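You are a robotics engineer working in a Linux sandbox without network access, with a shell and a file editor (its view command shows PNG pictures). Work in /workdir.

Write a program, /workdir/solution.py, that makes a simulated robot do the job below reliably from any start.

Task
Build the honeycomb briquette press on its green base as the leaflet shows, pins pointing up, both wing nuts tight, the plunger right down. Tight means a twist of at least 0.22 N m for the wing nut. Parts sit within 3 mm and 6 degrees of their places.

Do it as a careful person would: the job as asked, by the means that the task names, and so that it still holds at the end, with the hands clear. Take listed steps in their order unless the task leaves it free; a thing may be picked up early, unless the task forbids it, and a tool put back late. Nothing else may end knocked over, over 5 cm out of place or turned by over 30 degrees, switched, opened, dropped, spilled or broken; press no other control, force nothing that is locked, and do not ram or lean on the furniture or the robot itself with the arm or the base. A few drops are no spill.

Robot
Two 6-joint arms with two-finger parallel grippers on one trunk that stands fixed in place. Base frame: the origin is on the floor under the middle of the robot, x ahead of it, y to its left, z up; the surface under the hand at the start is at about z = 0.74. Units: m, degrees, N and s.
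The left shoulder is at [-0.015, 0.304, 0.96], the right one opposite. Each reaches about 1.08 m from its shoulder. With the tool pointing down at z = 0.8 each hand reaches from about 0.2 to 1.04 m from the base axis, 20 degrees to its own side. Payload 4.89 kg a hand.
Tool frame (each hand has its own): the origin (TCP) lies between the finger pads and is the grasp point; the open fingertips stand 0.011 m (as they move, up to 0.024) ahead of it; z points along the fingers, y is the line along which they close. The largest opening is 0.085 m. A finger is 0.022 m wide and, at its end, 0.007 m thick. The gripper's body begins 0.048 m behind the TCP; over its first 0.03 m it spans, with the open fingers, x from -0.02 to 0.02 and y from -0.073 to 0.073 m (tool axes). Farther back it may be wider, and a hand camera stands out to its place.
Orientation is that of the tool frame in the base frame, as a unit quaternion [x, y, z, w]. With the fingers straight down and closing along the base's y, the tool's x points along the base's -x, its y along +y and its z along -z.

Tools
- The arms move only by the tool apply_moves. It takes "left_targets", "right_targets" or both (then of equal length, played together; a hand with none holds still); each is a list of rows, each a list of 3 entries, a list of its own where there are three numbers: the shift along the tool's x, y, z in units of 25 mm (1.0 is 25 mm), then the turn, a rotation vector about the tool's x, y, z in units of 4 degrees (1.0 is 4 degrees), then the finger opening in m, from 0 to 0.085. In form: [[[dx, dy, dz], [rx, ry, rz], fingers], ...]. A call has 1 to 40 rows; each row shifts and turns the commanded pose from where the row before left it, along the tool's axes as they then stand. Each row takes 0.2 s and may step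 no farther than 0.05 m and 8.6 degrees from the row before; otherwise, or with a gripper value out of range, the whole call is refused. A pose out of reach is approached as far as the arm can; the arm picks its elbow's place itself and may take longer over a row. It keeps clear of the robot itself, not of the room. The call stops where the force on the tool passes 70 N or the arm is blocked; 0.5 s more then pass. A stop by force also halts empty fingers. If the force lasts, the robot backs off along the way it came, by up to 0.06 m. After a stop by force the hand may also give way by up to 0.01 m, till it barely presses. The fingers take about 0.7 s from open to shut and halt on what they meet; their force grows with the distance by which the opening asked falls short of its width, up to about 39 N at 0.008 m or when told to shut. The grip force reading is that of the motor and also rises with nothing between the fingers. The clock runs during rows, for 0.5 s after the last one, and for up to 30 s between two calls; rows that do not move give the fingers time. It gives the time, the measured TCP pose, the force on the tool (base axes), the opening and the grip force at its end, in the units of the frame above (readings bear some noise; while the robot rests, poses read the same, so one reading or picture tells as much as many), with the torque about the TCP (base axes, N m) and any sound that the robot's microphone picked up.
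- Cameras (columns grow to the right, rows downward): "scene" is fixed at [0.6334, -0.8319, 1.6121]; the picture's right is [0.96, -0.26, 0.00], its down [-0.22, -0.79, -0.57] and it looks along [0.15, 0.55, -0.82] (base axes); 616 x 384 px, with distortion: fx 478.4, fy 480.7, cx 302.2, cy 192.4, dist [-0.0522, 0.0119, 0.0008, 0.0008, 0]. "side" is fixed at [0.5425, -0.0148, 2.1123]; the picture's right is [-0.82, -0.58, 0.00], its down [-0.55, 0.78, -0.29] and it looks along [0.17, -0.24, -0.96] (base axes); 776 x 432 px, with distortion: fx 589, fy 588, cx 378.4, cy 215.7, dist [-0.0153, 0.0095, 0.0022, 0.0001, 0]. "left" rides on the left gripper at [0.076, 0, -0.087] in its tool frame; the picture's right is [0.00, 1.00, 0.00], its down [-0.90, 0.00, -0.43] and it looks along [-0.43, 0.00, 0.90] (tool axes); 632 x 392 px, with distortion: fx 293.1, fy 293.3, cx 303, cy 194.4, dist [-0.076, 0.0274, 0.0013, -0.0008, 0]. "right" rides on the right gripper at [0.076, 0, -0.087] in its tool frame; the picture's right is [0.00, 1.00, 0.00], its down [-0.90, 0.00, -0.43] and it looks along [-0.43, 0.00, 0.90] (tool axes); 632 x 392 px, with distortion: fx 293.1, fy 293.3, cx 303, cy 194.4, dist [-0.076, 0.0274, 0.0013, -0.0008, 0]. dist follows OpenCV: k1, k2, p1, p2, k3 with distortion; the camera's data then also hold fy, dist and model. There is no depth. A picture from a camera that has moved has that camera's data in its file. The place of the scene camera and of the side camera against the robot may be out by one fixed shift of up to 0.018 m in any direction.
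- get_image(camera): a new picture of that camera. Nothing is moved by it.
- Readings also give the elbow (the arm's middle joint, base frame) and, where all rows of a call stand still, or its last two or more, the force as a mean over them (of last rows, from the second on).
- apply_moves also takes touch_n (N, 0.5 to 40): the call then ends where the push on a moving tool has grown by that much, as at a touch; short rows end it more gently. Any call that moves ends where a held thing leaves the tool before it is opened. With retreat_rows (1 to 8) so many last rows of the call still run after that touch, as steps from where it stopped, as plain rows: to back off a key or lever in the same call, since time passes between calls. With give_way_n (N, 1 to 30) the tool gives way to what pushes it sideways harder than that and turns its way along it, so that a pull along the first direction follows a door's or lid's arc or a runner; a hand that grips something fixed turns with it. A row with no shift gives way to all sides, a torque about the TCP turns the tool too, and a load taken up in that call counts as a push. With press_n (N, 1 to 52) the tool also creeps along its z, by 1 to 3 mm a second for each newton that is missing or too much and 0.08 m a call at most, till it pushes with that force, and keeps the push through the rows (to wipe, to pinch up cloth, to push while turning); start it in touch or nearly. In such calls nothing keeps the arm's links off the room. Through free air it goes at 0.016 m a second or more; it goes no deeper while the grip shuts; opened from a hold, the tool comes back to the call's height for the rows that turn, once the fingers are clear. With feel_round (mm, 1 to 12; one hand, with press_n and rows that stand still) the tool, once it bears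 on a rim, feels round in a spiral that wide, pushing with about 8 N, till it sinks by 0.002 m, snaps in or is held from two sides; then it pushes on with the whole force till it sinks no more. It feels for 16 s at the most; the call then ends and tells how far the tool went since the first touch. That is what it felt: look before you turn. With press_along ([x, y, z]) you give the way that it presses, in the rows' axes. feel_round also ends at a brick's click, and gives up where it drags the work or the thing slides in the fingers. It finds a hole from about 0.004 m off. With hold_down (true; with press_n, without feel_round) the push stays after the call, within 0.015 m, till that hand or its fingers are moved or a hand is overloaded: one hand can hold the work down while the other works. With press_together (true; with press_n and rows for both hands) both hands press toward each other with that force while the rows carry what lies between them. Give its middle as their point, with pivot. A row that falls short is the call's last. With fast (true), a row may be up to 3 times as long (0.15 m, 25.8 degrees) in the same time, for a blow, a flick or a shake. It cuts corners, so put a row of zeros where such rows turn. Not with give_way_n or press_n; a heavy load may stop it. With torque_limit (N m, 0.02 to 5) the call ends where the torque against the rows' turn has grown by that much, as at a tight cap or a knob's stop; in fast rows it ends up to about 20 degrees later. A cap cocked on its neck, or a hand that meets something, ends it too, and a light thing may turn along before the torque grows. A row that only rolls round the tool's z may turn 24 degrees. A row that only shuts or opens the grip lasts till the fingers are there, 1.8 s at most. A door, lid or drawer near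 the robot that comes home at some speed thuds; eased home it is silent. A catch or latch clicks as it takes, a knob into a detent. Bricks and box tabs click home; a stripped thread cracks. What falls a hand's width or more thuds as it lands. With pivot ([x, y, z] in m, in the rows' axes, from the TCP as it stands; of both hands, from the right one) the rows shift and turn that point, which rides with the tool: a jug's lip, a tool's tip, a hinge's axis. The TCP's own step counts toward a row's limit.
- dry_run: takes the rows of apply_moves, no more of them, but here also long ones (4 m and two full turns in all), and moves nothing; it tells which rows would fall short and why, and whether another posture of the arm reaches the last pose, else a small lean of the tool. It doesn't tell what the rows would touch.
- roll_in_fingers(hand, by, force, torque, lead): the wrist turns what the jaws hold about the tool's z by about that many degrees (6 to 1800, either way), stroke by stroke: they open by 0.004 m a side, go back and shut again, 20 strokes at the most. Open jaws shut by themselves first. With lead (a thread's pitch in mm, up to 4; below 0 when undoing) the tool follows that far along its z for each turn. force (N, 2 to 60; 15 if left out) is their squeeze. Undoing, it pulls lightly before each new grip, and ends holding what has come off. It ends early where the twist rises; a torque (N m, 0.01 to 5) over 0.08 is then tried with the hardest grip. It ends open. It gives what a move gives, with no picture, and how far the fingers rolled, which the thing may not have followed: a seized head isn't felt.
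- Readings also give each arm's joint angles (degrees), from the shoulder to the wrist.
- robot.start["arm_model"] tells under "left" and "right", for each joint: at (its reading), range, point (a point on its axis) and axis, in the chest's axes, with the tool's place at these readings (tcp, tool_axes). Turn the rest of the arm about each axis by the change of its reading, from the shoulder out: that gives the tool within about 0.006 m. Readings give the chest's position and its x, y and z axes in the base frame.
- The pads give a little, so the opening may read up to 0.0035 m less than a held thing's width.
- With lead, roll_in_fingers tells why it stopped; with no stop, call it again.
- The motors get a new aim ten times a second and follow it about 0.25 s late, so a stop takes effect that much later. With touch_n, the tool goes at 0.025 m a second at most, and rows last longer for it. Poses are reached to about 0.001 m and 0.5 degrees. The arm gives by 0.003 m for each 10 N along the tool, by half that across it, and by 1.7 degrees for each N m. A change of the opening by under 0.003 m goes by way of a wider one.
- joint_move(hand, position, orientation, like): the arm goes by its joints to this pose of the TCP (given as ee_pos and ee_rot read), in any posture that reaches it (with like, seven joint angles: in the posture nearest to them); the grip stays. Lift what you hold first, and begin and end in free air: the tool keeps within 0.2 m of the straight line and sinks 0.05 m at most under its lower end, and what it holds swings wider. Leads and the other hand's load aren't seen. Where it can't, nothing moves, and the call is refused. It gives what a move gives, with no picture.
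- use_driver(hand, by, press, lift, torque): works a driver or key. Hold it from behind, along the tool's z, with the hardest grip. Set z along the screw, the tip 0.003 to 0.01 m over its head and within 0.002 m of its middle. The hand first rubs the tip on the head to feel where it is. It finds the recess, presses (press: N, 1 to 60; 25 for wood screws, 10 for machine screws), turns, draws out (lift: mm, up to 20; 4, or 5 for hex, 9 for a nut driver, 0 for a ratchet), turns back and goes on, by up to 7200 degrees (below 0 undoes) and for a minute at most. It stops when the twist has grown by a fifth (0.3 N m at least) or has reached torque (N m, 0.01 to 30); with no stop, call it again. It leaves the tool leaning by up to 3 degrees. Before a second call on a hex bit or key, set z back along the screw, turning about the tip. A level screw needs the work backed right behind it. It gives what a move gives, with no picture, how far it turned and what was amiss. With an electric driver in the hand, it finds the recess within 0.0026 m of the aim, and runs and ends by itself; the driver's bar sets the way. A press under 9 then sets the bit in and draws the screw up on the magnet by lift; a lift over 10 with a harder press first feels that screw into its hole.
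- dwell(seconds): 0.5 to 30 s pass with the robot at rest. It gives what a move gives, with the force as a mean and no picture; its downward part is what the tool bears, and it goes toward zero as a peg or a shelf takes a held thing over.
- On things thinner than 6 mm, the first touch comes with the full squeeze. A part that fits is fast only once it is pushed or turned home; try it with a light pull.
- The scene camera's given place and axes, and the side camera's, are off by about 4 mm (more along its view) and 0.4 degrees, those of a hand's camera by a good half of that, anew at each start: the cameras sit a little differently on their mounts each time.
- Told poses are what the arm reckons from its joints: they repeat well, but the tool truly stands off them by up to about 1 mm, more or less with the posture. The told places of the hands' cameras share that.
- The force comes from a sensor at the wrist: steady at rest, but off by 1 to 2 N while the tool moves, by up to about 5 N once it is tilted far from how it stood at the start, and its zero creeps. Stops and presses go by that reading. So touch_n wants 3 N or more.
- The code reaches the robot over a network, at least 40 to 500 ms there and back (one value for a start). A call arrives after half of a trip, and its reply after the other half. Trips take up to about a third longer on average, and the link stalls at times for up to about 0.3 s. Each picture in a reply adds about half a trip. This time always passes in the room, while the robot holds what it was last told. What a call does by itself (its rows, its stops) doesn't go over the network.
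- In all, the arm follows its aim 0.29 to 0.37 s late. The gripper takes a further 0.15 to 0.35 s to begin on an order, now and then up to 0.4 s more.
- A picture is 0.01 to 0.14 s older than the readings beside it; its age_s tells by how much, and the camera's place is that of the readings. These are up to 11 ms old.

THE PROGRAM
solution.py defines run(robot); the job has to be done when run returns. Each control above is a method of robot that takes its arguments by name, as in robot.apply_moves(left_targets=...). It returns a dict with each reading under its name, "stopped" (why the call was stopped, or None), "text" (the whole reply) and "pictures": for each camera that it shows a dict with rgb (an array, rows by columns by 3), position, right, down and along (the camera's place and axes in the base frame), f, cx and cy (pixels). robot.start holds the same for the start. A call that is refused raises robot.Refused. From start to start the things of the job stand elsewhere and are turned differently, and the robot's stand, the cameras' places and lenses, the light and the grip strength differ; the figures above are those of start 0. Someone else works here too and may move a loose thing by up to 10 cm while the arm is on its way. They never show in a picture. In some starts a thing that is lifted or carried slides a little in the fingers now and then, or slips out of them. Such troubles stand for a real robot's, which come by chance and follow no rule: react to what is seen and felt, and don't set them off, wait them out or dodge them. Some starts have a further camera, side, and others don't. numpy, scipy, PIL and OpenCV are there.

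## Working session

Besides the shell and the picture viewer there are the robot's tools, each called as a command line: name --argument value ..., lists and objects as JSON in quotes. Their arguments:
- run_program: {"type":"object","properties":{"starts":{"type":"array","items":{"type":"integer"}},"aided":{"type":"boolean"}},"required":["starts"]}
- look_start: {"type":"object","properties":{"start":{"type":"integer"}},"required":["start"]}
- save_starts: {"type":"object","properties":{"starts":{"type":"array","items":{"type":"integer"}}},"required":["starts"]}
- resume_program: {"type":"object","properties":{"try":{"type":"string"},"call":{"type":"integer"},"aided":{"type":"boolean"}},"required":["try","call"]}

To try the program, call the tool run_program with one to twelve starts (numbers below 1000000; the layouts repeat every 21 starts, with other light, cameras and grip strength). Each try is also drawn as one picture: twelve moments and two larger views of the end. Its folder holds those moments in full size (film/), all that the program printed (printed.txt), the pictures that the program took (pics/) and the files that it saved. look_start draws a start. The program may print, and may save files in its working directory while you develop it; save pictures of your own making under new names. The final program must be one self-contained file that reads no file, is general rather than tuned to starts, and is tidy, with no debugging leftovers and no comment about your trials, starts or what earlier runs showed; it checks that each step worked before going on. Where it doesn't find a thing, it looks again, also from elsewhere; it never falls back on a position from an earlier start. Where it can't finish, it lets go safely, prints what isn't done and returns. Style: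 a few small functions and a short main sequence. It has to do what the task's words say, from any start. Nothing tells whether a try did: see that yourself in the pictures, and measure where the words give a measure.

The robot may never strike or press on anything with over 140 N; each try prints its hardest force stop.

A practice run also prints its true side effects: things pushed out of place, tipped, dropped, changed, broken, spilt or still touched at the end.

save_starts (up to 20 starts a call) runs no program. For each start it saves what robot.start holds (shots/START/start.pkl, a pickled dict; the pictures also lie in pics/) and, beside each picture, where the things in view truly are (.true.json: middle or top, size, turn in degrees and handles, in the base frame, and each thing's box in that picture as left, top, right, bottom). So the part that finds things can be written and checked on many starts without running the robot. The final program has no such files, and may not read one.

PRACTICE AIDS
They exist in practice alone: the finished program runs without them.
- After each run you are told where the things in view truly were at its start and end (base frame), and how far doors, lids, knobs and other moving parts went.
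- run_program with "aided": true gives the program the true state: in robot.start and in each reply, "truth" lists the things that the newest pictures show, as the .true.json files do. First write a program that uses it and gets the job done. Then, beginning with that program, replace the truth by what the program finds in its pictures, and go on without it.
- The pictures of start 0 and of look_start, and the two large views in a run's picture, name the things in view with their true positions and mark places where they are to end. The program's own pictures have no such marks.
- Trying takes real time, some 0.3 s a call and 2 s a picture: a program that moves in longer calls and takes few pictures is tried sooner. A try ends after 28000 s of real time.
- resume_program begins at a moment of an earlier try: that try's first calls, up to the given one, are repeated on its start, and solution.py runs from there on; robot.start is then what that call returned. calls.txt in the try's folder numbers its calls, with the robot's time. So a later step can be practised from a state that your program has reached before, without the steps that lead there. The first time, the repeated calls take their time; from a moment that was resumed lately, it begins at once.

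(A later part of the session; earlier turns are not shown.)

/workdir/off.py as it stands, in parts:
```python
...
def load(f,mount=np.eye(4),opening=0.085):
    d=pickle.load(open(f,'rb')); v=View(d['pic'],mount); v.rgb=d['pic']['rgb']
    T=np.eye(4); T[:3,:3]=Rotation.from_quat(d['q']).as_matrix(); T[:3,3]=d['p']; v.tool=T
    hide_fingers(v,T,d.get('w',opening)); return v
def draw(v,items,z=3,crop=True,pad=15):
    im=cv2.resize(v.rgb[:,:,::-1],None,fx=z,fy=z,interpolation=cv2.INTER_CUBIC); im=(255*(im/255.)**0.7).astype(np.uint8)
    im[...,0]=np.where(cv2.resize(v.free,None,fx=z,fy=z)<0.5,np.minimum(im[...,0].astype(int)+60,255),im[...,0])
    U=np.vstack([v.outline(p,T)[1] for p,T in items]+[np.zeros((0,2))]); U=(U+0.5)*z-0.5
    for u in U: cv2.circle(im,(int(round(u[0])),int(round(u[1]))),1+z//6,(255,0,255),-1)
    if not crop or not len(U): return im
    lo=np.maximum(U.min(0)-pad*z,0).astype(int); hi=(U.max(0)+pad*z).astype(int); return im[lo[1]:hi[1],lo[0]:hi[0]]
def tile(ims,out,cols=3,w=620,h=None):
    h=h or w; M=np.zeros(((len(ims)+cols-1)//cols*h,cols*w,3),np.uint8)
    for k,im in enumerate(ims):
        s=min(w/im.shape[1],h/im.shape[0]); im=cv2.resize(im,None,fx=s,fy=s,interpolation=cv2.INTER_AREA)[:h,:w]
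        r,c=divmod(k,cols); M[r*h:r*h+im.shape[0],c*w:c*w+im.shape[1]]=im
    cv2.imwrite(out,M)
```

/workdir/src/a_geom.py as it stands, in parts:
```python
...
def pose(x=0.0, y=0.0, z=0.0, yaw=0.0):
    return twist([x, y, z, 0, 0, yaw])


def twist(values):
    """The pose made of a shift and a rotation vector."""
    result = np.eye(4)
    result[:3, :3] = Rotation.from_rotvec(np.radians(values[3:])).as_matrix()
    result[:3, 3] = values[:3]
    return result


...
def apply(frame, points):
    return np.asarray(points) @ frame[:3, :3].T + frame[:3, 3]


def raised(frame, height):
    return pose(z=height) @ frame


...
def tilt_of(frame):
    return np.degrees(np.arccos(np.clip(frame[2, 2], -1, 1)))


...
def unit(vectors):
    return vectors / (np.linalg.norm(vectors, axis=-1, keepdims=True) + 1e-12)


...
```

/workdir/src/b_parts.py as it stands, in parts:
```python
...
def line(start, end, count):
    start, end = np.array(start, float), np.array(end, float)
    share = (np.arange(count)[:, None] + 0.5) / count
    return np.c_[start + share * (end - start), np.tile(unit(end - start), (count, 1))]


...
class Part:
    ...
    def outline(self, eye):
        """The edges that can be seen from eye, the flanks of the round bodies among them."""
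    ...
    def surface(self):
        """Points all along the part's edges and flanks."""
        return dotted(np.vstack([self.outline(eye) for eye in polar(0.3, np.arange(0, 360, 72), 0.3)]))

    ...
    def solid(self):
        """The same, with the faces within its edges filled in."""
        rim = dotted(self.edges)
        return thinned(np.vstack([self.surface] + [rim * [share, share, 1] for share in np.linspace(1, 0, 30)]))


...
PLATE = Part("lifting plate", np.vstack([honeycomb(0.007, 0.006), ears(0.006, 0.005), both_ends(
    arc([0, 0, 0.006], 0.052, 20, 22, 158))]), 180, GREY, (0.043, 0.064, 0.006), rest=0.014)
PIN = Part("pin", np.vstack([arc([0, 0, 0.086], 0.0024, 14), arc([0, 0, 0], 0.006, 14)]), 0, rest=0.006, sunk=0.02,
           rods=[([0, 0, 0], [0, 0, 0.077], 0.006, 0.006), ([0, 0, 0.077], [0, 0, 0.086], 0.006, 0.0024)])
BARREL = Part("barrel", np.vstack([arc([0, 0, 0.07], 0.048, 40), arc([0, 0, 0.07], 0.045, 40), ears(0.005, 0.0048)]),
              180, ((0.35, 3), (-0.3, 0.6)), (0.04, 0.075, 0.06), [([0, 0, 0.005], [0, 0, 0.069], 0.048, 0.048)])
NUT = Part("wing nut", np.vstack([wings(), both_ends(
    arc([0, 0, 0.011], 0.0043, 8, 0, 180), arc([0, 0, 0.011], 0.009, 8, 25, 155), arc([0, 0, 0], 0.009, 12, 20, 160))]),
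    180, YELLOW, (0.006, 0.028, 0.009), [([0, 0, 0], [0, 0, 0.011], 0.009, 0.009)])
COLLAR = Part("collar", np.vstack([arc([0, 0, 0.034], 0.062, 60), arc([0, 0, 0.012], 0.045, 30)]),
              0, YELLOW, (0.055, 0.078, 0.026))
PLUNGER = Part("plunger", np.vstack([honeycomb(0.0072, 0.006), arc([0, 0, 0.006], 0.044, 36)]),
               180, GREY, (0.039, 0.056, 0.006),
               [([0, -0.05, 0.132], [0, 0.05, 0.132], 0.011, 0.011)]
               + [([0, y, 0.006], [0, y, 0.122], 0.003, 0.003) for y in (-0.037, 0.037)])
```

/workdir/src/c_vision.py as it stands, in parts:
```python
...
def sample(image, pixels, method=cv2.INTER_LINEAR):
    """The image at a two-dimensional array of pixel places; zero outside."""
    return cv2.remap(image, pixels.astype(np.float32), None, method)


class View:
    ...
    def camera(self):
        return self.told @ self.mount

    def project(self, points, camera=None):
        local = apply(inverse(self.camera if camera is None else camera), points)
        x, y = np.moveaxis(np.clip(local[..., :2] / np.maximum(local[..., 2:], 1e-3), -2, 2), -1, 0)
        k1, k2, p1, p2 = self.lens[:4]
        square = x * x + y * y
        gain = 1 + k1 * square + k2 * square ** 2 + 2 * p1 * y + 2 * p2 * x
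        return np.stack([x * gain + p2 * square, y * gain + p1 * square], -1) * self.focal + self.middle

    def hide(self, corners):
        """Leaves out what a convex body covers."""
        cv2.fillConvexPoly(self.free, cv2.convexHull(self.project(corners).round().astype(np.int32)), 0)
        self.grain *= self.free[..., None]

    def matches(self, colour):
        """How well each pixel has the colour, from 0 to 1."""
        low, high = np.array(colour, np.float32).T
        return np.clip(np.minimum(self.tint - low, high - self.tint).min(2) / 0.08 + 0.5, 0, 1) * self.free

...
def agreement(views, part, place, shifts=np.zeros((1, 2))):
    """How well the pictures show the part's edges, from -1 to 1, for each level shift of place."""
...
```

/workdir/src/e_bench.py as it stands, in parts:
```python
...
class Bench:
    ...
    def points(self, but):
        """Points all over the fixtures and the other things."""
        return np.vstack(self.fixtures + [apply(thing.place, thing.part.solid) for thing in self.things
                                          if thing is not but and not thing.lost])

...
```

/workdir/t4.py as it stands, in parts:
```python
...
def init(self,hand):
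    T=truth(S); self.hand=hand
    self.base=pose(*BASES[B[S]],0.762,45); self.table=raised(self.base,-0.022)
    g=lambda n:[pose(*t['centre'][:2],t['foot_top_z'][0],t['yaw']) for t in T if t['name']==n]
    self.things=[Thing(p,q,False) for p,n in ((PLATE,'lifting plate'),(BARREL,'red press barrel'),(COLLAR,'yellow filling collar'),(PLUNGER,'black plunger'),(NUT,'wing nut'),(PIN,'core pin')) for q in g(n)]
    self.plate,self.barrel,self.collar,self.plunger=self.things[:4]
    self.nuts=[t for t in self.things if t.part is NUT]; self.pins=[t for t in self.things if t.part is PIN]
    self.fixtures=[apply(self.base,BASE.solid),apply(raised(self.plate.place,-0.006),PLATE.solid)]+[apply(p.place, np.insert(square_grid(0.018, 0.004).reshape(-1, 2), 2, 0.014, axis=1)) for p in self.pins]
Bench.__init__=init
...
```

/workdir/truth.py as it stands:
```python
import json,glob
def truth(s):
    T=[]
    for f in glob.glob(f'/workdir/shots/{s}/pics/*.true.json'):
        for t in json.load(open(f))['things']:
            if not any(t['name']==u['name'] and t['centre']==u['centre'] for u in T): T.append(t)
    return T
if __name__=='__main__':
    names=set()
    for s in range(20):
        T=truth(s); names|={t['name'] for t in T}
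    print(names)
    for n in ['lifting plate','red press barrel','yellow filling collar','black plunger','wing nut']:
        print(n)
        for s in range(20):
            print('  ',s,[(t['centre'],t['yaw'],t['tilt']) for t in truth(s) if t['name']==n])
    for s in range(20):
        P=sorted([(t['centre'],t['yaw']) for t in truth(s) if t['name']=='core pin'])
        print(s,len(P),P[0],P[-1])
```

```bash
cd /workdir && python3 - <<'E'
import json
d=json.load(open([f for f in __import__('glob').glob('shots/0/pics/*side*.true.json')][0]))
for t in (d if isinstance(d,list) else d.get('things',d)): print({k:v for k,v in t.items() if k!='box'})
E
grep -B3 -A2 "slipped" runs/01[45]*/log.txt | cut -c1-330 | grep -v picture | head -60
```

```text
{'name': 'lifting plate', 'centre': [0.904, -0.194, 0.757], 'size': [0.206, 0.103, 0.006], 'yaw': -49.0, 'tilt': 0, 'foot_top_z': [0.754, 0.76]}
{'name': 'core pin', 'centre': [0.737, -0.202, 0.789], 'size': [0.012, 0.012, 0.086], 'yaw': -121.0, 'tilt': 0, 'foot_top_z': [0.746, 0.832]}
{'name': 'core pin', 'centre': [0.72, -0.23, 0.789], 'size': [0.012, 0.012, 0.086], 'yaw': -121.0, 'tilt': 0, 'foot_top_z': [0.746, 0.832]}
{'name': 'core pin', 'centre': [0.704, -0.258, 0.789], 'size': [0.012, 0.012, 0.086], 'yaw': -121.0, 'tilt': 0, 'foot_top_z': [0.746, 0.832]}
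{'name': 'core pin', 'centre': [0.688, -0.285, 0.789], 'size': [0.012, 0.012, 0.086], 'yaw': -121.0, 'tilt': 0, 'foot_top_z': [0.746, 0.832]}
{'name': 'core pin', 'centre': [0.672, -0.313, 0.789], 'size': [0.012, 0.012, 0.086], 'yaw': -121.0, 'tilt': 0, 'foot_top_z': [0.746, 0.832]}
{'name': 'core pin', 'centre': [0.655, -0.34, 0.789], 'size': [0.012, 0.012, 0.086], 'yaw': -121.0, 'tilt': 0, 'foot_top_z': [0.746, 0.832]}
{'name': 'core pin', 'centre': [0.639, -0.368, 0.789], 'size': [0.012, 0.012, 0.086], 'yaw': -121.0, 'tilt': 0, 'foot_top_z': [0.746, 0.832]}
{'name': 'red press barrel', 'centre': [0.568, -0.453, 0.775], 'size': [0.206, 0.096, 0.07], 'yaw': -41.0, 'tilt': 0, 'foot_top_z': [0.74, 0.81]}
{'name': 'yellow filling collar', 'centre': [1.022, -0.346, 0.757], 'size': [0.124, 0.124, 0.034], 'yaw': -137.0, 'tilt': 0, 'foot_top_z': [0.74, 0.774]}
{'name': 'black plunger', 'centre': [0.756, -0.549, 0.811], 'size': [0.088, 0.1, 0.143], 'yaw': -155.0, 'tilt': 0, 'foot_top_z': [0.74, 0.883]}
{'name': 'wing nut', 'centre': [0.887, -0.553, 0.752], 'size': [0.036, 0.018, 0.024], 'yaw': -119.0, 'tilt': 0, 'foot_top_z': [0.74, 0.764]}
{'name': 'wing nut', 'centre': [0.832, -0.473, 0.752], 'size': [0.036, 0.018, 0.024], 'yaw': -66.0, 'tilt': 0, 'foot_top_z': [0.74, 0.764]}
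{'name': 'red geared roller', 'centre': [0.409, -0.523, 0.769], 'size': [0.042, 0.042, 0.181], 'yaw': -45.0, 'tilt': 90, 'foot_top_z': [0.745, 0.792]}
{'name': 'white geared roller', 'centre': [0.472, -0.57, 0.769], 'size': [0.042, 0.042, 0.158], 'yaw': 135.0, 'tilt': 90, 'foot_top_z': [0.745, 0.792]}
{'name': 'roller cradle', 'centre': [0.441, -0.546, 0.746], 'size': [0.08, 0.124, 0.012], 'yaw': -135.0, 'tilt': 0, 'foot_top_z': [0.74, 0.752]}
runs/015_start13/log.txt-  #26 apply 5  t87.4 [0.9158, -0.2096, 0.7932] F [-0.7, -0.3, -1.6] T [-0.04, -0.19, 0.01] w 0.032 23.8 q6 48.1 
runs/015_start13/log.txt-route lifting plate foot 0.847 13
runs/015_start13/log.txt-  #27 apply 18  t89.6 [0.9023, -0.2384, 0.8642] F [-0.2, 0.0, 0.4] T [-0.02, -0.03, 0.01] w 0.0 19.3 q6 25.1 stopped in row 8 (right hand): the held thing left the tool; the commanded pose is now the measured one
runs/015_start13/log.txt:TROUBLE lifting plate it slipped out of the fingers
runs/015_start13/log.txt-LOST lifting plate [  0.8416  -0.2143   0.8399  -0.1557  -0.2556 -21.9158]
runs/015_start13/log.txt-  #28 apply 2  t91.6 [0.9022, -0.2383, 0.8643] F [-0.1, 0.0, -0.1] T [-0.02, 0.0, 0.01] w 0.0423 0.2 q6 25.2 
--
runs/015_start3/log.txt-  #26 apply 5  t89.3 [0.9365, -0.2435, 0.7924] F [0.2, -0.1, -2.1] T [-0.05, -0.01, 0.01] w 0.032 40.1 q6 47.2 
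runs/015_start3/log.txt-route lifting plate foot 0.810 13
runs/015_start3/log.txt-  #27 apply 16  t91.7 [0.912, -0.2719, 0.8279] F [0.3, -0.3, 0.0] T [0.04, 0.05, 0.03] w 0.0 27.8 q6 16.0 stopped in row 8 (right hand): the held thing left the tool; the commanded pose is now the measured one
runs/015_start3/log.txt:TROUBLE lifting plate it slipped out of the fingers
runs/015_start3/log.txt-LOST lifting plate [  0.848   -0.2549   0.8041   0.1478  -0.0255 -14.879 ]
runs/015_start3/log.txt-  #28 apply 2  t93.7 [0.9122, -0.271, 0.8282] F [0.0, -0.1, -0.8] T [0.02, 0.02, 0.01] w 0.0425 0.0 q6 16.1 
--
runs/015_start8/log.txt-  #125 apply 5  t345.0 [0.6038, -0.329, 0.8482] F [-0.5, 0.7, 5.2] T [-0.08, 0.0, 0.0] w 0.0097 36.5 q6 124.8 
runs/015_start8/log.txt-route pin foot 0.784 16
runs/015_start8/log.txt-  #126 apply 18  t346.2 [0.6085, -0.3329, 0.8668] F [0.8, 1.4, -0.4] T [-0.17, 0.15, -0.03] w 0.0 30.4 q6 120.6 stopped in row 4 (right hand): the held thing left the tool; the commanded pose is now the measured one
runs/015_start8/log.txt:TROUBLE pin it slipped out of the fingers
runs/015_start8/log.txt-LOST pin [   0.608    -0.3335    0.7818    0.1414   -0.146  -125.6174]
runs/015_start8/log.txt-  #127 apply 2  t347.8 [0.6085, -0.3327, 0.8661] F [0.8, 1.1, 0.0] T [-0.14, 0.15, -0.03] w 0.016 0.0 q6 121.0 
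--
runs/015_start9/log.txt-  #106 apply 5  t277.1 [0.7233, -0.2718, 0.8451] F [0.3, 0.3, -1.8] T [-0.05, 0.04, -0.01] w 0.0119 32.5 q6 -68.2 
runs/015_start9/log.txt-route pin foot 0.784 20
runs/015_start9/log.txt-  #107 apply 22  t280.6 [0.7849, -0.3193, 0.8688] F [0.9, 0.2, 0.1] T [-0.04, 0.12, 0.01] w 0.0 26.0 q6 8.6 stopped in row 14 (right hand): the held thing left the tool; the commanded pose is now the measured one
runs/015_start9/log.txt:TROUBLE pin it slipped out of the fingers
runs/015_start9/log.txt-LOST pin [  0.7844  -0.3185   0.7844   0.1297   0.3502 -10.9237]
runs/015_start9/log.txt-  #108 apply 2  t282.3 [0.7847, -0.3192, 0.8686] F [0.7, 0.1, 0.0] T [-0.03, 0.12, 0.01] w 0.0159 0.1 q6 8.4 
```

```bash
cd /workdir && python3 - <<'E'
import json,glob
seen={}
for f in glob.glob('shots/*/pics/*.true.json'):
    d=json.load(open(f))
    for t in (d if isinstance(d,list) else d.get('things',d)): seen.setdefault(t['name'],{k:v for k,v in t.items() if k!='box'})
for v in seen.values(): print(v)
E
cat > t12.py <<'E'
from off import *
import sys
for f in sorted(glob.glob('/workdir/src/[d-g]_*.py')): exec(compile(open(f).read(),f,'exec'))
def scene(s):
    d=f'runs/015_start{s}'; fs=sorted(glob.glob(d+'/p*.pkl'))[-8:]
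    return [load(f,pickle.load(open(f,'rb'))['mount']) for f in fs], pickle.load(open(d+'/state1.pkl','rb'))
if __name__=='__main__':
    V,S=scene(sys.argv[1])
    ims=[(255*(V[k].rgb[:,:,::-1]/255.)**0.8).astype(np.uint8) for k in (0,1,3,4)]
    tile([cv2.resize(i,None,fx=2,fy=2,interpolation=cv2.INTER_CUBIC) for i in ims],'v/a.png',2,948,588)
E
python3 t12.py 13
```

```text
{'name': 'lifting plate', 'centre': [0.889, -0.197, 0.757], 'size': [0.206, 0.103, 0.006], 'yaw': -44.0, 'tilt': 0, 'foot_top_z': [0.754, 0.76]}
{'name': 'core pin', 'centre': [0.742, -0.182, 0.789], 'size': [0.012, 0.012, 0.086], 'yaw': -129.0, 'tilt': 0, 'foot_top_z': [0.746, 0.832]}
{'name': 'red press barrel', 'centre': [0.628, -0.49, 0.775], 'size': [0.206, 0.096, 0.07], 'yaw': -57.0, 'tilt': 0, 'foot_top_z': [0.74, 0.81]}
{'name': 'yellow filling collar', 'centre': [1.019, -0.331, 0.757], 'size': [0.124, 0.124, 0.034], 'yaw': -134.0, 'tilt': 0, 'foot_top_z': [0.74, 0.774]}
{'name': 'black plunger', 'centre': [0.793, -0.61, 0.811], 'size': [0.088, 0.1, 0.143], 'yaw': 23.0, 'tilt': 0, 'foot_top_z': [0.74, 0.883]}
{'name': 'wing nut', 'centre': [0.899, -0.498, 0.752], 'size': [0.036, 0.018, 0.024], 'yaw': -18.0, 'tilt': 0, 'foot_top_z': [0.74, 0.764]}
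{'name': 'red geared roller', 'centre': [0.409, -0.523, 0.769], 'size': [0.042, 0.042, 0.181], 'yaw': -45.0, 'tilt': 90, 'foot_top_z': [0.745, 0.792]}
{'name': 'white geared roller', 'centre': [0.472, -0.57, 0.769], 'size': [0.042, 0.042, 0.158], 'yaw': 135.0, 'tilt': 90, 'foot_top_z': [0.745, 0.792]}
{'name': 'roller cradle', 'centre': [0.441, -0.546, 0.746], 'size': [0.08, 0.124, 0.012], 'yaw': -135.0, 'tilt': 0, 'foot_top_z': [0.74, 0.752]}
{'name': 'yellow guard plate', 'centre': [0.509, -0.643, 0.781], 'size': [0.101, 0.004, 0.07], 'yaw': -135.0, 'tilt': 0, 'foot_top_z': [0.746, 0.816]}
```

View /workdir/v/a.png

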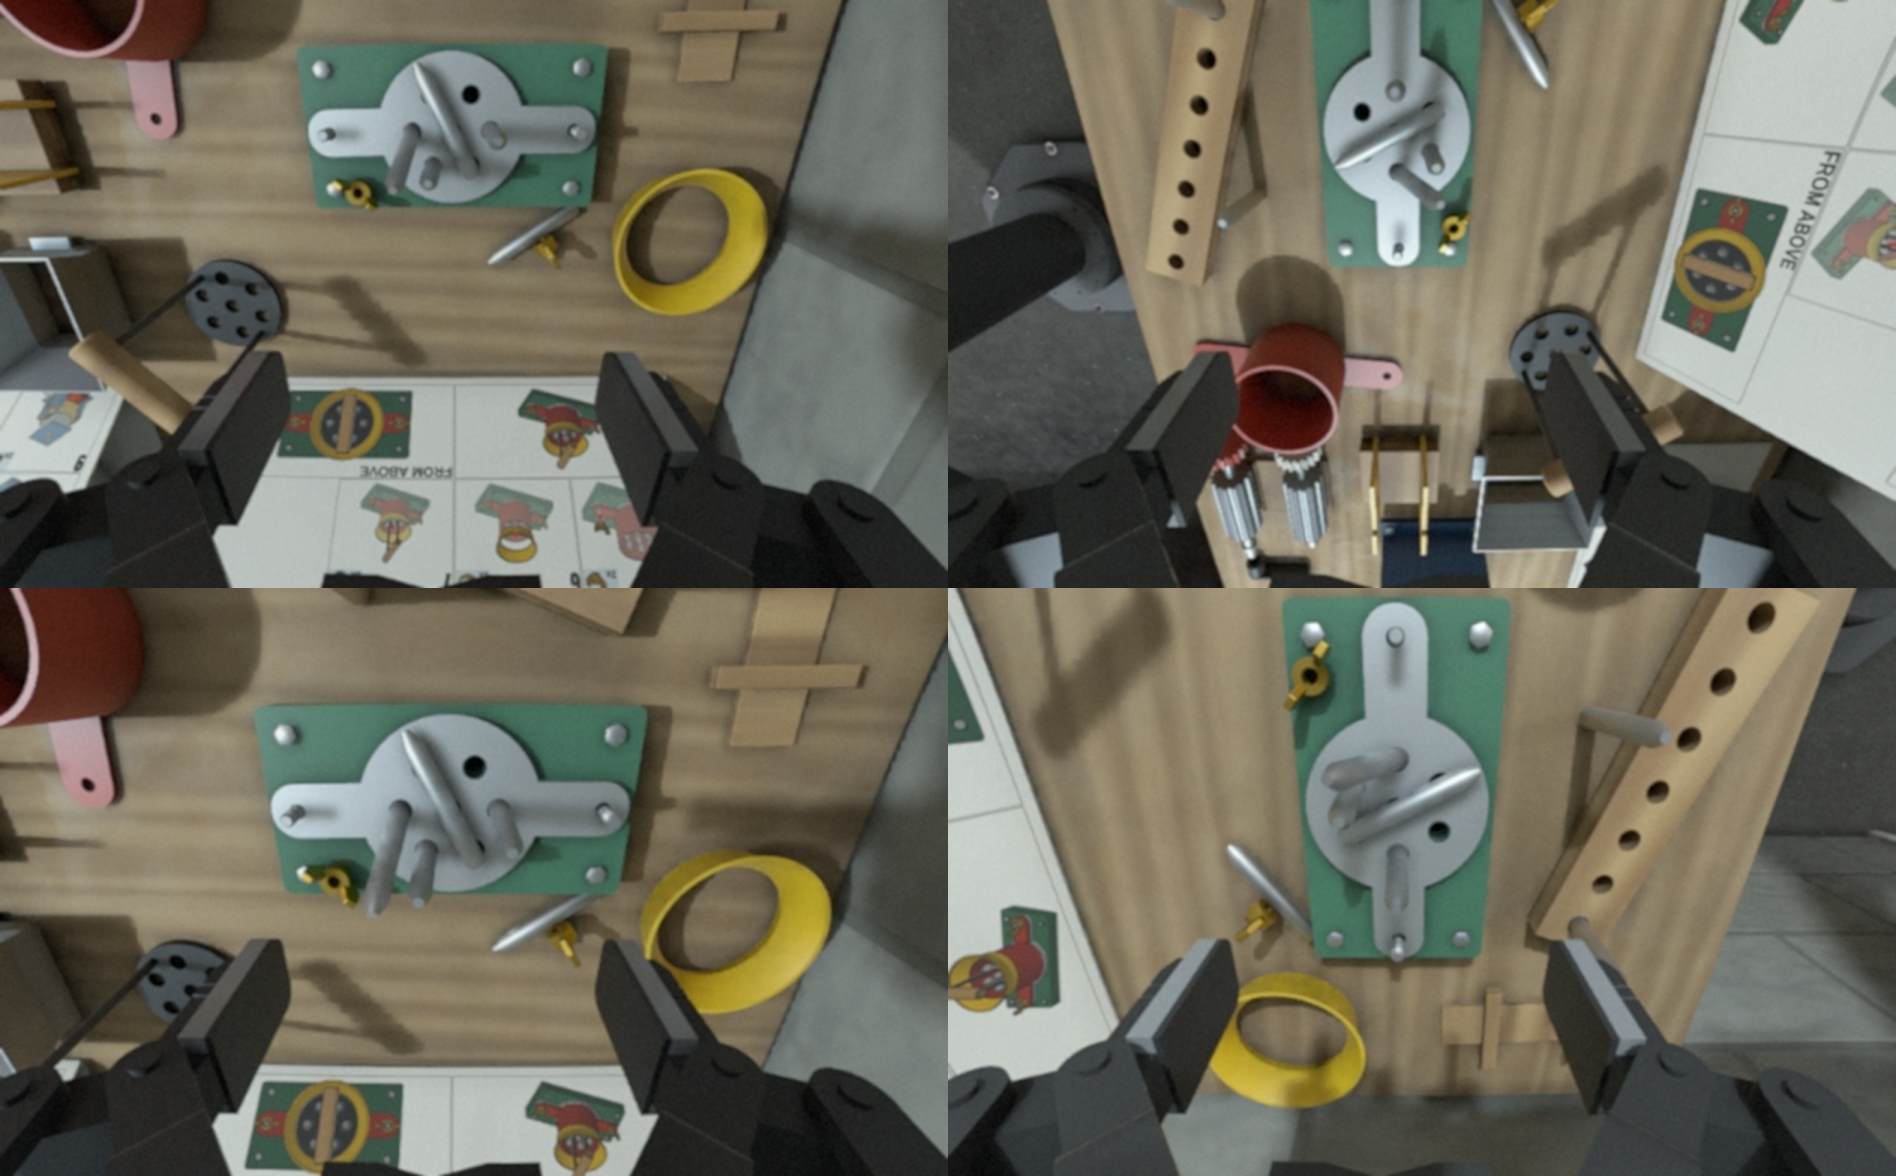

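```bash
cd /workdir && cat > h1.py <<'E'
from t12 import *
from scipy.ndimage import grey_closing, grey_erosion
TRUE={2:dict(pin=[(0.759,-0.238,0.761),(0.765,-0.284,0.783),(0.801,-0.379,0.774)],nut=[(0.9,-0.389,0.752),(0.838,-0.503,0.748)]),
3:dict(pin=[(0.764,-0.262,0.746),(0.811,-0.362,0.774),(0.87,-0.443,0.746),(0.667,-0.327,0.746)],nut=[(0.817,-0.52,0.748),(0.884,-0.322,0.78)]),
4:dict(pin=[(0.785,-0.378,0.811),(0.738,-0.338,0.783),(0.71,-0.386,0.746)],nut=[(0.901,-0.356,0.774),(0.77,-0.466,0.77)]),
8:dict(pin=[(0.705,-0.206,0.789),(0.604,-0.329,0.789),(0.789,-0.415,0.774),(0.675,-0.368,0.783)],nut=[(0.855,-0.368,0.774),(0.729,-0.449,0.776)]),
9:dict(pin=[(0.767,-0.208,0.807),(0.763,-0.28,0.783),(0.804,-0.357,0.811),(0.735,-0.331,0.746)],nut=[(0.96,-0.341,0.753),(0.846,-0.443,0.752)]),
13:dict(pin=[(0.785,-0.233,0.789),(0.806,-0.373,0.774),(0.92,-0.388,0.746),(0.8,-0.405,0.801),(0.699,-0.33,0.783)],nut=[(0.794,-0.455,0.774),(0.937,-0.387,0.758)])}
PARTS={p.name:p for p in (PLATE,PIN,BARREL,NUT,COLLAR,PLUNGER)}
def probes(part,count=24):
    rows=[np.c_[part.edges,np.zeros(len(part.edges))][::max(len(part.edges)//count,1)]] if part.colour else []
    for s,e,a,b in part.rods:
        n=1+int(np.linalg.norm(np.subtract(e,s))/0.014)
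        r=a+(b-a)*(np.arange(n)+.5)/n
        rows+= [np.c_[line(s,e,n),k*r] for k in (-1,1)]
    return np.vstack(rows)
def rate(views,part,R,t,mid):
    pr=probes(part); 
    P=np.einsum('nij,mj->nmi',R,pr[:,:3]-mid)+t[:,None]; A=np.einsum('nij,mj->nmi',R,pr[:,3:6])
    core=part.solid[::len(part.solid)//12]-mid; C=np.einsum('nij,mj->nmi',R,core)+t[:,None]
    tot=0;seen=0;col=0;cs=0
    for v in views:
        Q=P+unit(np.cross(A,v.camera[:3,3]-P))*pr[:,6:]
        px=v.project(Q); al=unit(v.project(Q+1e-3*A)-px)
        g=sample(v.grain,px)
        tot=tot-(g[...,0]*(al[...,0]**2-al[...,1]**2)+2*g[...,1]*al[...,0]*al[...,1]).mean(1); seen=seen+sample(v.free,px).mean(1)
        if part.colour:
            px=v.project(C); col=col+sample(v.col,px).mean(1); cs=cs+sample(v.free,px).mean(1)
    return tot/(seen+0.15*len(views))+col/(cs+0.15*len(views))
def relief(points,table):
    H=np.zeros((300,300),np.float32); o=table[:2,3]-0.45
    p=points[points[:,2]<table[2,3]+0.03]; c=np.clip(((p[:,:2]-o)/0.003).round().astype(int),0,299)
    np.maximum.at(H,(c[:,1],c[:,0]),p[:,2]-table[2,3])
    H=grey_erosion(grey_closing(H,5),3)
    return lambda P: table[2,3]+sample(H,(P[...,:2]-o)/0.003,cv2.INTER_NEAREST)
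def hunt(views,part,near,spread,ground,seed=0,N=30000,rounds=12):
    rng=np.random.default_rng(seed); mid=part.surface.mean(0); hull=part.surface[::len(part.surface)//40]-mid
    for v in views: v.col=v.matches(part.colour) if part.colour else None
    turns=Rotation.random(N,random_state=seed); t=near+rng.normal(0,spread,(N,3)); t[:,2]=0
    keepR=None
    for k,scale in enumerate(np.geomspace(1,0.1,rounds)):
        R=turns.as_matrix(); pts=np.einsum('nij,mj->nmi',R,hull)
        rest=(ground(pts+t[:,None])-pts[...,2]).max(1); t[:,2]=np.clip(t[:,2],rest-0.001,rest+0.008)
        sc=rate(views,part,R,t,mid)
        order=np.argsort(-sc); first=np.sort(np.unique(np.round(t[order]/0.015),axis=0,return_index=True)[1]); best=order[first][:int(1000*scale**1.5)]
        res=[(sc[i],R[i],t[i].copy()) for i in best]
        kids=np.repeat(best,30 if k<4 else 40); size=scale*rng.random((len(kids),1))**1.5*(np.diff(kids,prepend=-1)==0)[:,None]
        turns=Rotation.from_rotvec(rng.normal(0,0.5,(len(kids),3))*size)*turns[kids]; t=t[kids]+rng.normal(0,0.012,(len(kids),3))*size
    out=[]
    for s,R,t in res:
        T=np.eye(4);T[:3,:3]=R;T[:3,3]=t-R@mid
        if all(np.linalg.norm(t-o[2])>0.02 for o in out): out.append((s,T,t))
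    return out
def setup(s,name):
    V,S=scene(s); table=raised(S['base'],-0.022)
    known=[(PARTS[n],p) for n,p,lost,drop in S['things'] if not lost and drop is None]
    for p,T in known:
        if p.colour==PARTS[name].colour and not (name=='pin' and False):
            for v in V: v.hide(apply(T,p.surface[p.surface[:,2]>=p.sunk]))
    fx=[f+[0,0,0.004*(0<k<8)] for k,f in enumerate(S['fixtures'])]
    return V,S,table,relief(np.vstack(fx+[apply(T,p.solid) for p,T in known]),table)
if __name__=='__main__':
    name=sys.argv[1]
    for s in map(int,sys.argv[2:]):
        V,S,table,ground=setup(s,name); part=PARTS[name]; t0=time.time()
        out=hunt(V,part,table[:3,3],0.08,ground); print('==',s,'%.1f s'%(time.time()-t0))
        tr=np.array(TRUE[s][name.split()[-1]])
        for sc,T,t in out[:8]:
            c=apply(T,[0,0,0.043 if name=='pin' else 0.012]); d=np.linalg.norm(tr-c,axis=1)
            print('  %.2f agr %.2f'%(sc,agreement(V,part,T)[0]),c,'tilt %.0f'%tilt_of(T),'truth %d off %.0f mm'%(d.argmin(),d.min()*1e3))
E
(python3 h1.py pin 2 3 4 > o1.txt 2>&1 & python3 h1.py pin 8 9 13 > o2.txt 2>&1; wait); cat o1.txt o2.txt
```

```text
== 2 3.5 s
  0.73 agr 0.40 [ 0.8985 -0.6129  0.7519] tilt 90 truth 2 off 254 mm
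  0.72 agr 0.35 [ 0.7223 -0.3359  0.7449] tilt 89 truth 1 off 77 mm
  0.69 agr 0.39 [ 0.9143 -0.5929  0.7557] tilt 95 truth 2 off 243 mm
  0.67 agr 0.37 [ 0.7227 -0.3414  0.7651] tilt 71 truth 1 off 74 mm
  0.65 agr 0.40 [ 0.8768 -0.6316  0.7533] tilt 80 truth 2 off 265 mm
  0.64 agr 0.29 [ 0.7304 -0.3027  0.7465] tilt 86 truth 1 off 54 mm
  0.62 agr 0.31 [ 0.9307 -0.5777  0.7551] tilt 94 truth 2 off 238 mm
== 3 3.4 s
  0.78 agr 0.42 [ 0.6777 -0.3017  0.7538] tilt 90 truth 3 off 29 mm
  0.76 agr 0.56 [ 0.7708 -0.2588  0.7477] tilt 86 truth 0 off 8 mm
  0.75 agr 0.37 [ 0.6971 -0.2765  0.7523] tilt 89 truth 3 off 59 mm
  0.75 agr 0.40 [ 0.7365 -0.2291  0.7541] tilt 87 truth 0 off 44 mm
  0.75 agr 0.41 [ 0.7142 -0.2576  0.755 ] tilt 88 truth 0 off 51 mm
  0.74 agr 0.44 [ 0.6652 -0.3198  0.7572] tilt 99 truth 3 off 13 mm
  0.73 agr 0.45 [ 0.9145 -0.6024  0.7535] tilt 93 truth 2 off 166 mm
== 4 3.4 s
  0.74 agr 0.45 [ 0.9033 -0.6068  0.75  ] tilt 96 truth 0 off 265 mm
  0.68 agr 0.51 [ 0.7724 -0.3046  0.7456] tilt 89 truth 1 off 61 mm
  0.67 agr 0.38 [ 0.7595 -0.2608  0.7549] tilt 89 truth 1 off 85 mm
  0.67 agr 0.33 [ 0.741  -0.2758  0.7528] tilt 90 truth 1 off 69 mm
  0.66 agr 0.36 [ 0.9155 -0.5891  0.7544] tilt 90 truth 0 off 255 mm
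  0.66 agr 0.38 [ 0.8831 -0.6231  0.7537] tilt 89 truth 0 off 270 mm
  0.63 agr 0.31 [ 0.7236 -0.2955  0.7594] tilt 83 truth 1 off 51 mm
== 8 3.5 s
  0.76 agr 0.45 [ 0.6847 -0.2709  0.7539] tilt 87 truth 0 off 76 mm
  0.75 agr 0.42 [ 0.6718 -0.2879  0.7554] tilt 88 truth 3 off 85 mm
  0.75 agr 0.48 [ 0.7036 -0.2492  0.7548] tilt 91 truth 0 off 55 mm
  0.73 agr 0.45 [ 0.6589 -0.3073  0.7602] tilt 83 truth 1 off 66 mm
  0.73 agr 0.42 [ 0.878  -0.6515  0.7517] tilt 93 truth 2 off 254 mm
  0.73 agr 0.39 [ 0.6426 -0.3219  0.7547] tilt 89 truth 1 off 52 mm
  0.72 agr 0.51 [ 0.621  -0.3496  0.7567] tilt 80 truth 1 off 42 mm
== 9 3.4 s
  0.79 agr 0.64 [ 0.7359 -0.3318  0.7484] tilt 96 truth 3 off 3 mm
  0.72 agr 0.44 [ 0.8985 -0.6146  0.7498] tilt 99 truth 2 off 281 mm
  0.70 agr 0.47 [ 0.7437 -0.3303  0.7732] tilt 122 truth 3 off 29 mm
  0.68 agr 0.38 [ 0.9083 -0.5957  0.7578] tilt 102 truth 2 off 266 mm
  0.66 agr 0.42 [ 0.8809 -0.6267  0.7538] tilt 85 truth 2 off 286 mm
== 13 3.4 s
  0.74 agr 0.40 [ 0.909  -0.6091  0.7531] tilt 93 truth 2 off 222 mm
  0.72 agr 0.42 [ 0.9245 -0.5934  0.7527] tilt 94 truth 2 off 206 mm
  0.68 agr 0.42 [ 0.8895 -0.6262  0.7548] tilt 81 truth 2 off 240 mm
  0.65 agr 0.30 [ 0.9    -0.2957  0.7547] tilt 87 truth 2 off 95 mm
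  0.63 agr 0.37 [ 0.9385 -0.577   0.7555] tilt 94 truth 2 off 190 mm
  0.63 agr 0.35 [ 0.9027 -0.308   0.7705] tilt 66 truth 2 off 85 mm
  0.62 agr 0.42 [ 0.8747 -0.642   0.7539] tilt 91 truth 3 off 253 mm
  0.61 agr 0.45 [ 0.9207 -0.3893  0.7473] tilt 94 truth 2 off 2 mm
```

```bash
cd /workdir && cat > h2.py <<'E'
from h1 import *
import h1
# true poses: best edge match with the centre held at the truth
out={}; ims=[]
for s in TRUE:
    V,S,table,ground=setup(s,'pin'); out[s]=[]
    for c in TRUE[s]['pin']:
        R=Rotation.random(20000,random_state=1).as_matrix(); t=np.tile(c,(len(R),1)); mid=np.array([0,0,0.043])
        low=np.minimum(c[2]-0.043*abs(R[:,2,2])-0.006*np.sqrt(1-R[:,2,2]**2),9); ok=low>0.739
        R=R[ok]; sc=rate(V,PIN,R,t[ok],mid)
        cand=[]
        for i in np.argsort(-sc)[:6]:
            for flip in (0,180):
                T=np.eye(4); T[:3,:3]=R[i]; T[:3,3]=c; T=T@twist([0,0,0,flip,0,0])@pose(z=-0.043)
                cand.append((agreement(V,PIN,T)[0],T))
        a,T=max(cand,key=lambda x:x[0]); out[s].append(T); print(s,c,'%.2f'%a,'tilt %.0f'%tilt_of(T))
        vs=sorted(V,key=lambda v:-len(v.outline(PIN,T)[0])/np.linalg.norm(v.camera[:3,3]-c))
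        im=draw(vs[0],[(PIN,T)],z=4,pad=12); cv2.putText(im,f'{s}/{len(out[s])-1}',(2,20),0,0.7,(0,255,255),2); ims.append(im)
pickle.dump(out,open('pins_true.pkl','wb'))
tile(ims,'v/a.png',6,310,310)
E
python3 h2.py
```

```text
2 (0.759, -0.238, 0.761) 0.48 tilt 106
2 (0.765, -0.284, 0.783) 0.44 tilt 1
2 (0.801, -0.379, 0.774) 0.40 tilt 88
3 (0.764, -0.262, 0.746) 0.57 tilt 90
3 (0.811, -0.362, 0.774) 0.44 tilt 88
3 (0.87, -0.443, 0.746) 0.59 tilt 89
3 (0.667, -0.327, 0.746) 0.62 tilt 90
4 (0.785, -0.378, 0.811) 0.59 tilt 1
4 (0.738, -0.338, 0.783) 0.58 tilt 1
4 (0.71, -0.386, 0.746) 0.43 tilt 89
8 (0.705, -0.206, 0.789) 0.31 tilt 2
8 (0.604, -0.329, 0.789) 0.43 tilt 168
8 (0.789, -0.415, 0.774) 0.38 tilt 100
8 (0.675, -0.368, 0.783) 0.61 tilt 1
9 (0.767, -0.208, 0.807) 0.43 tilt 2
9 (0.763, -0.28, 0.783) 0.53 tilt 1
9 (0.804, -0.357, 0.811) 0.45 tilt 2
9 (0.735, -0.331, 0.746) 0.64 tilt 91
13 (0.785, -0.233, 0.789) 0.26 tilt 8
13 (0.806, -0.373, 0.774) 0.44 tilt 53
13 (0.92, -0.388, 0.746) 0.38 tilt 91
13 (0.8, -0.405, 0.801) 0.50 tilt 19
13 (0.699, -0.33, 0.783) 0.45 tilt 1
```

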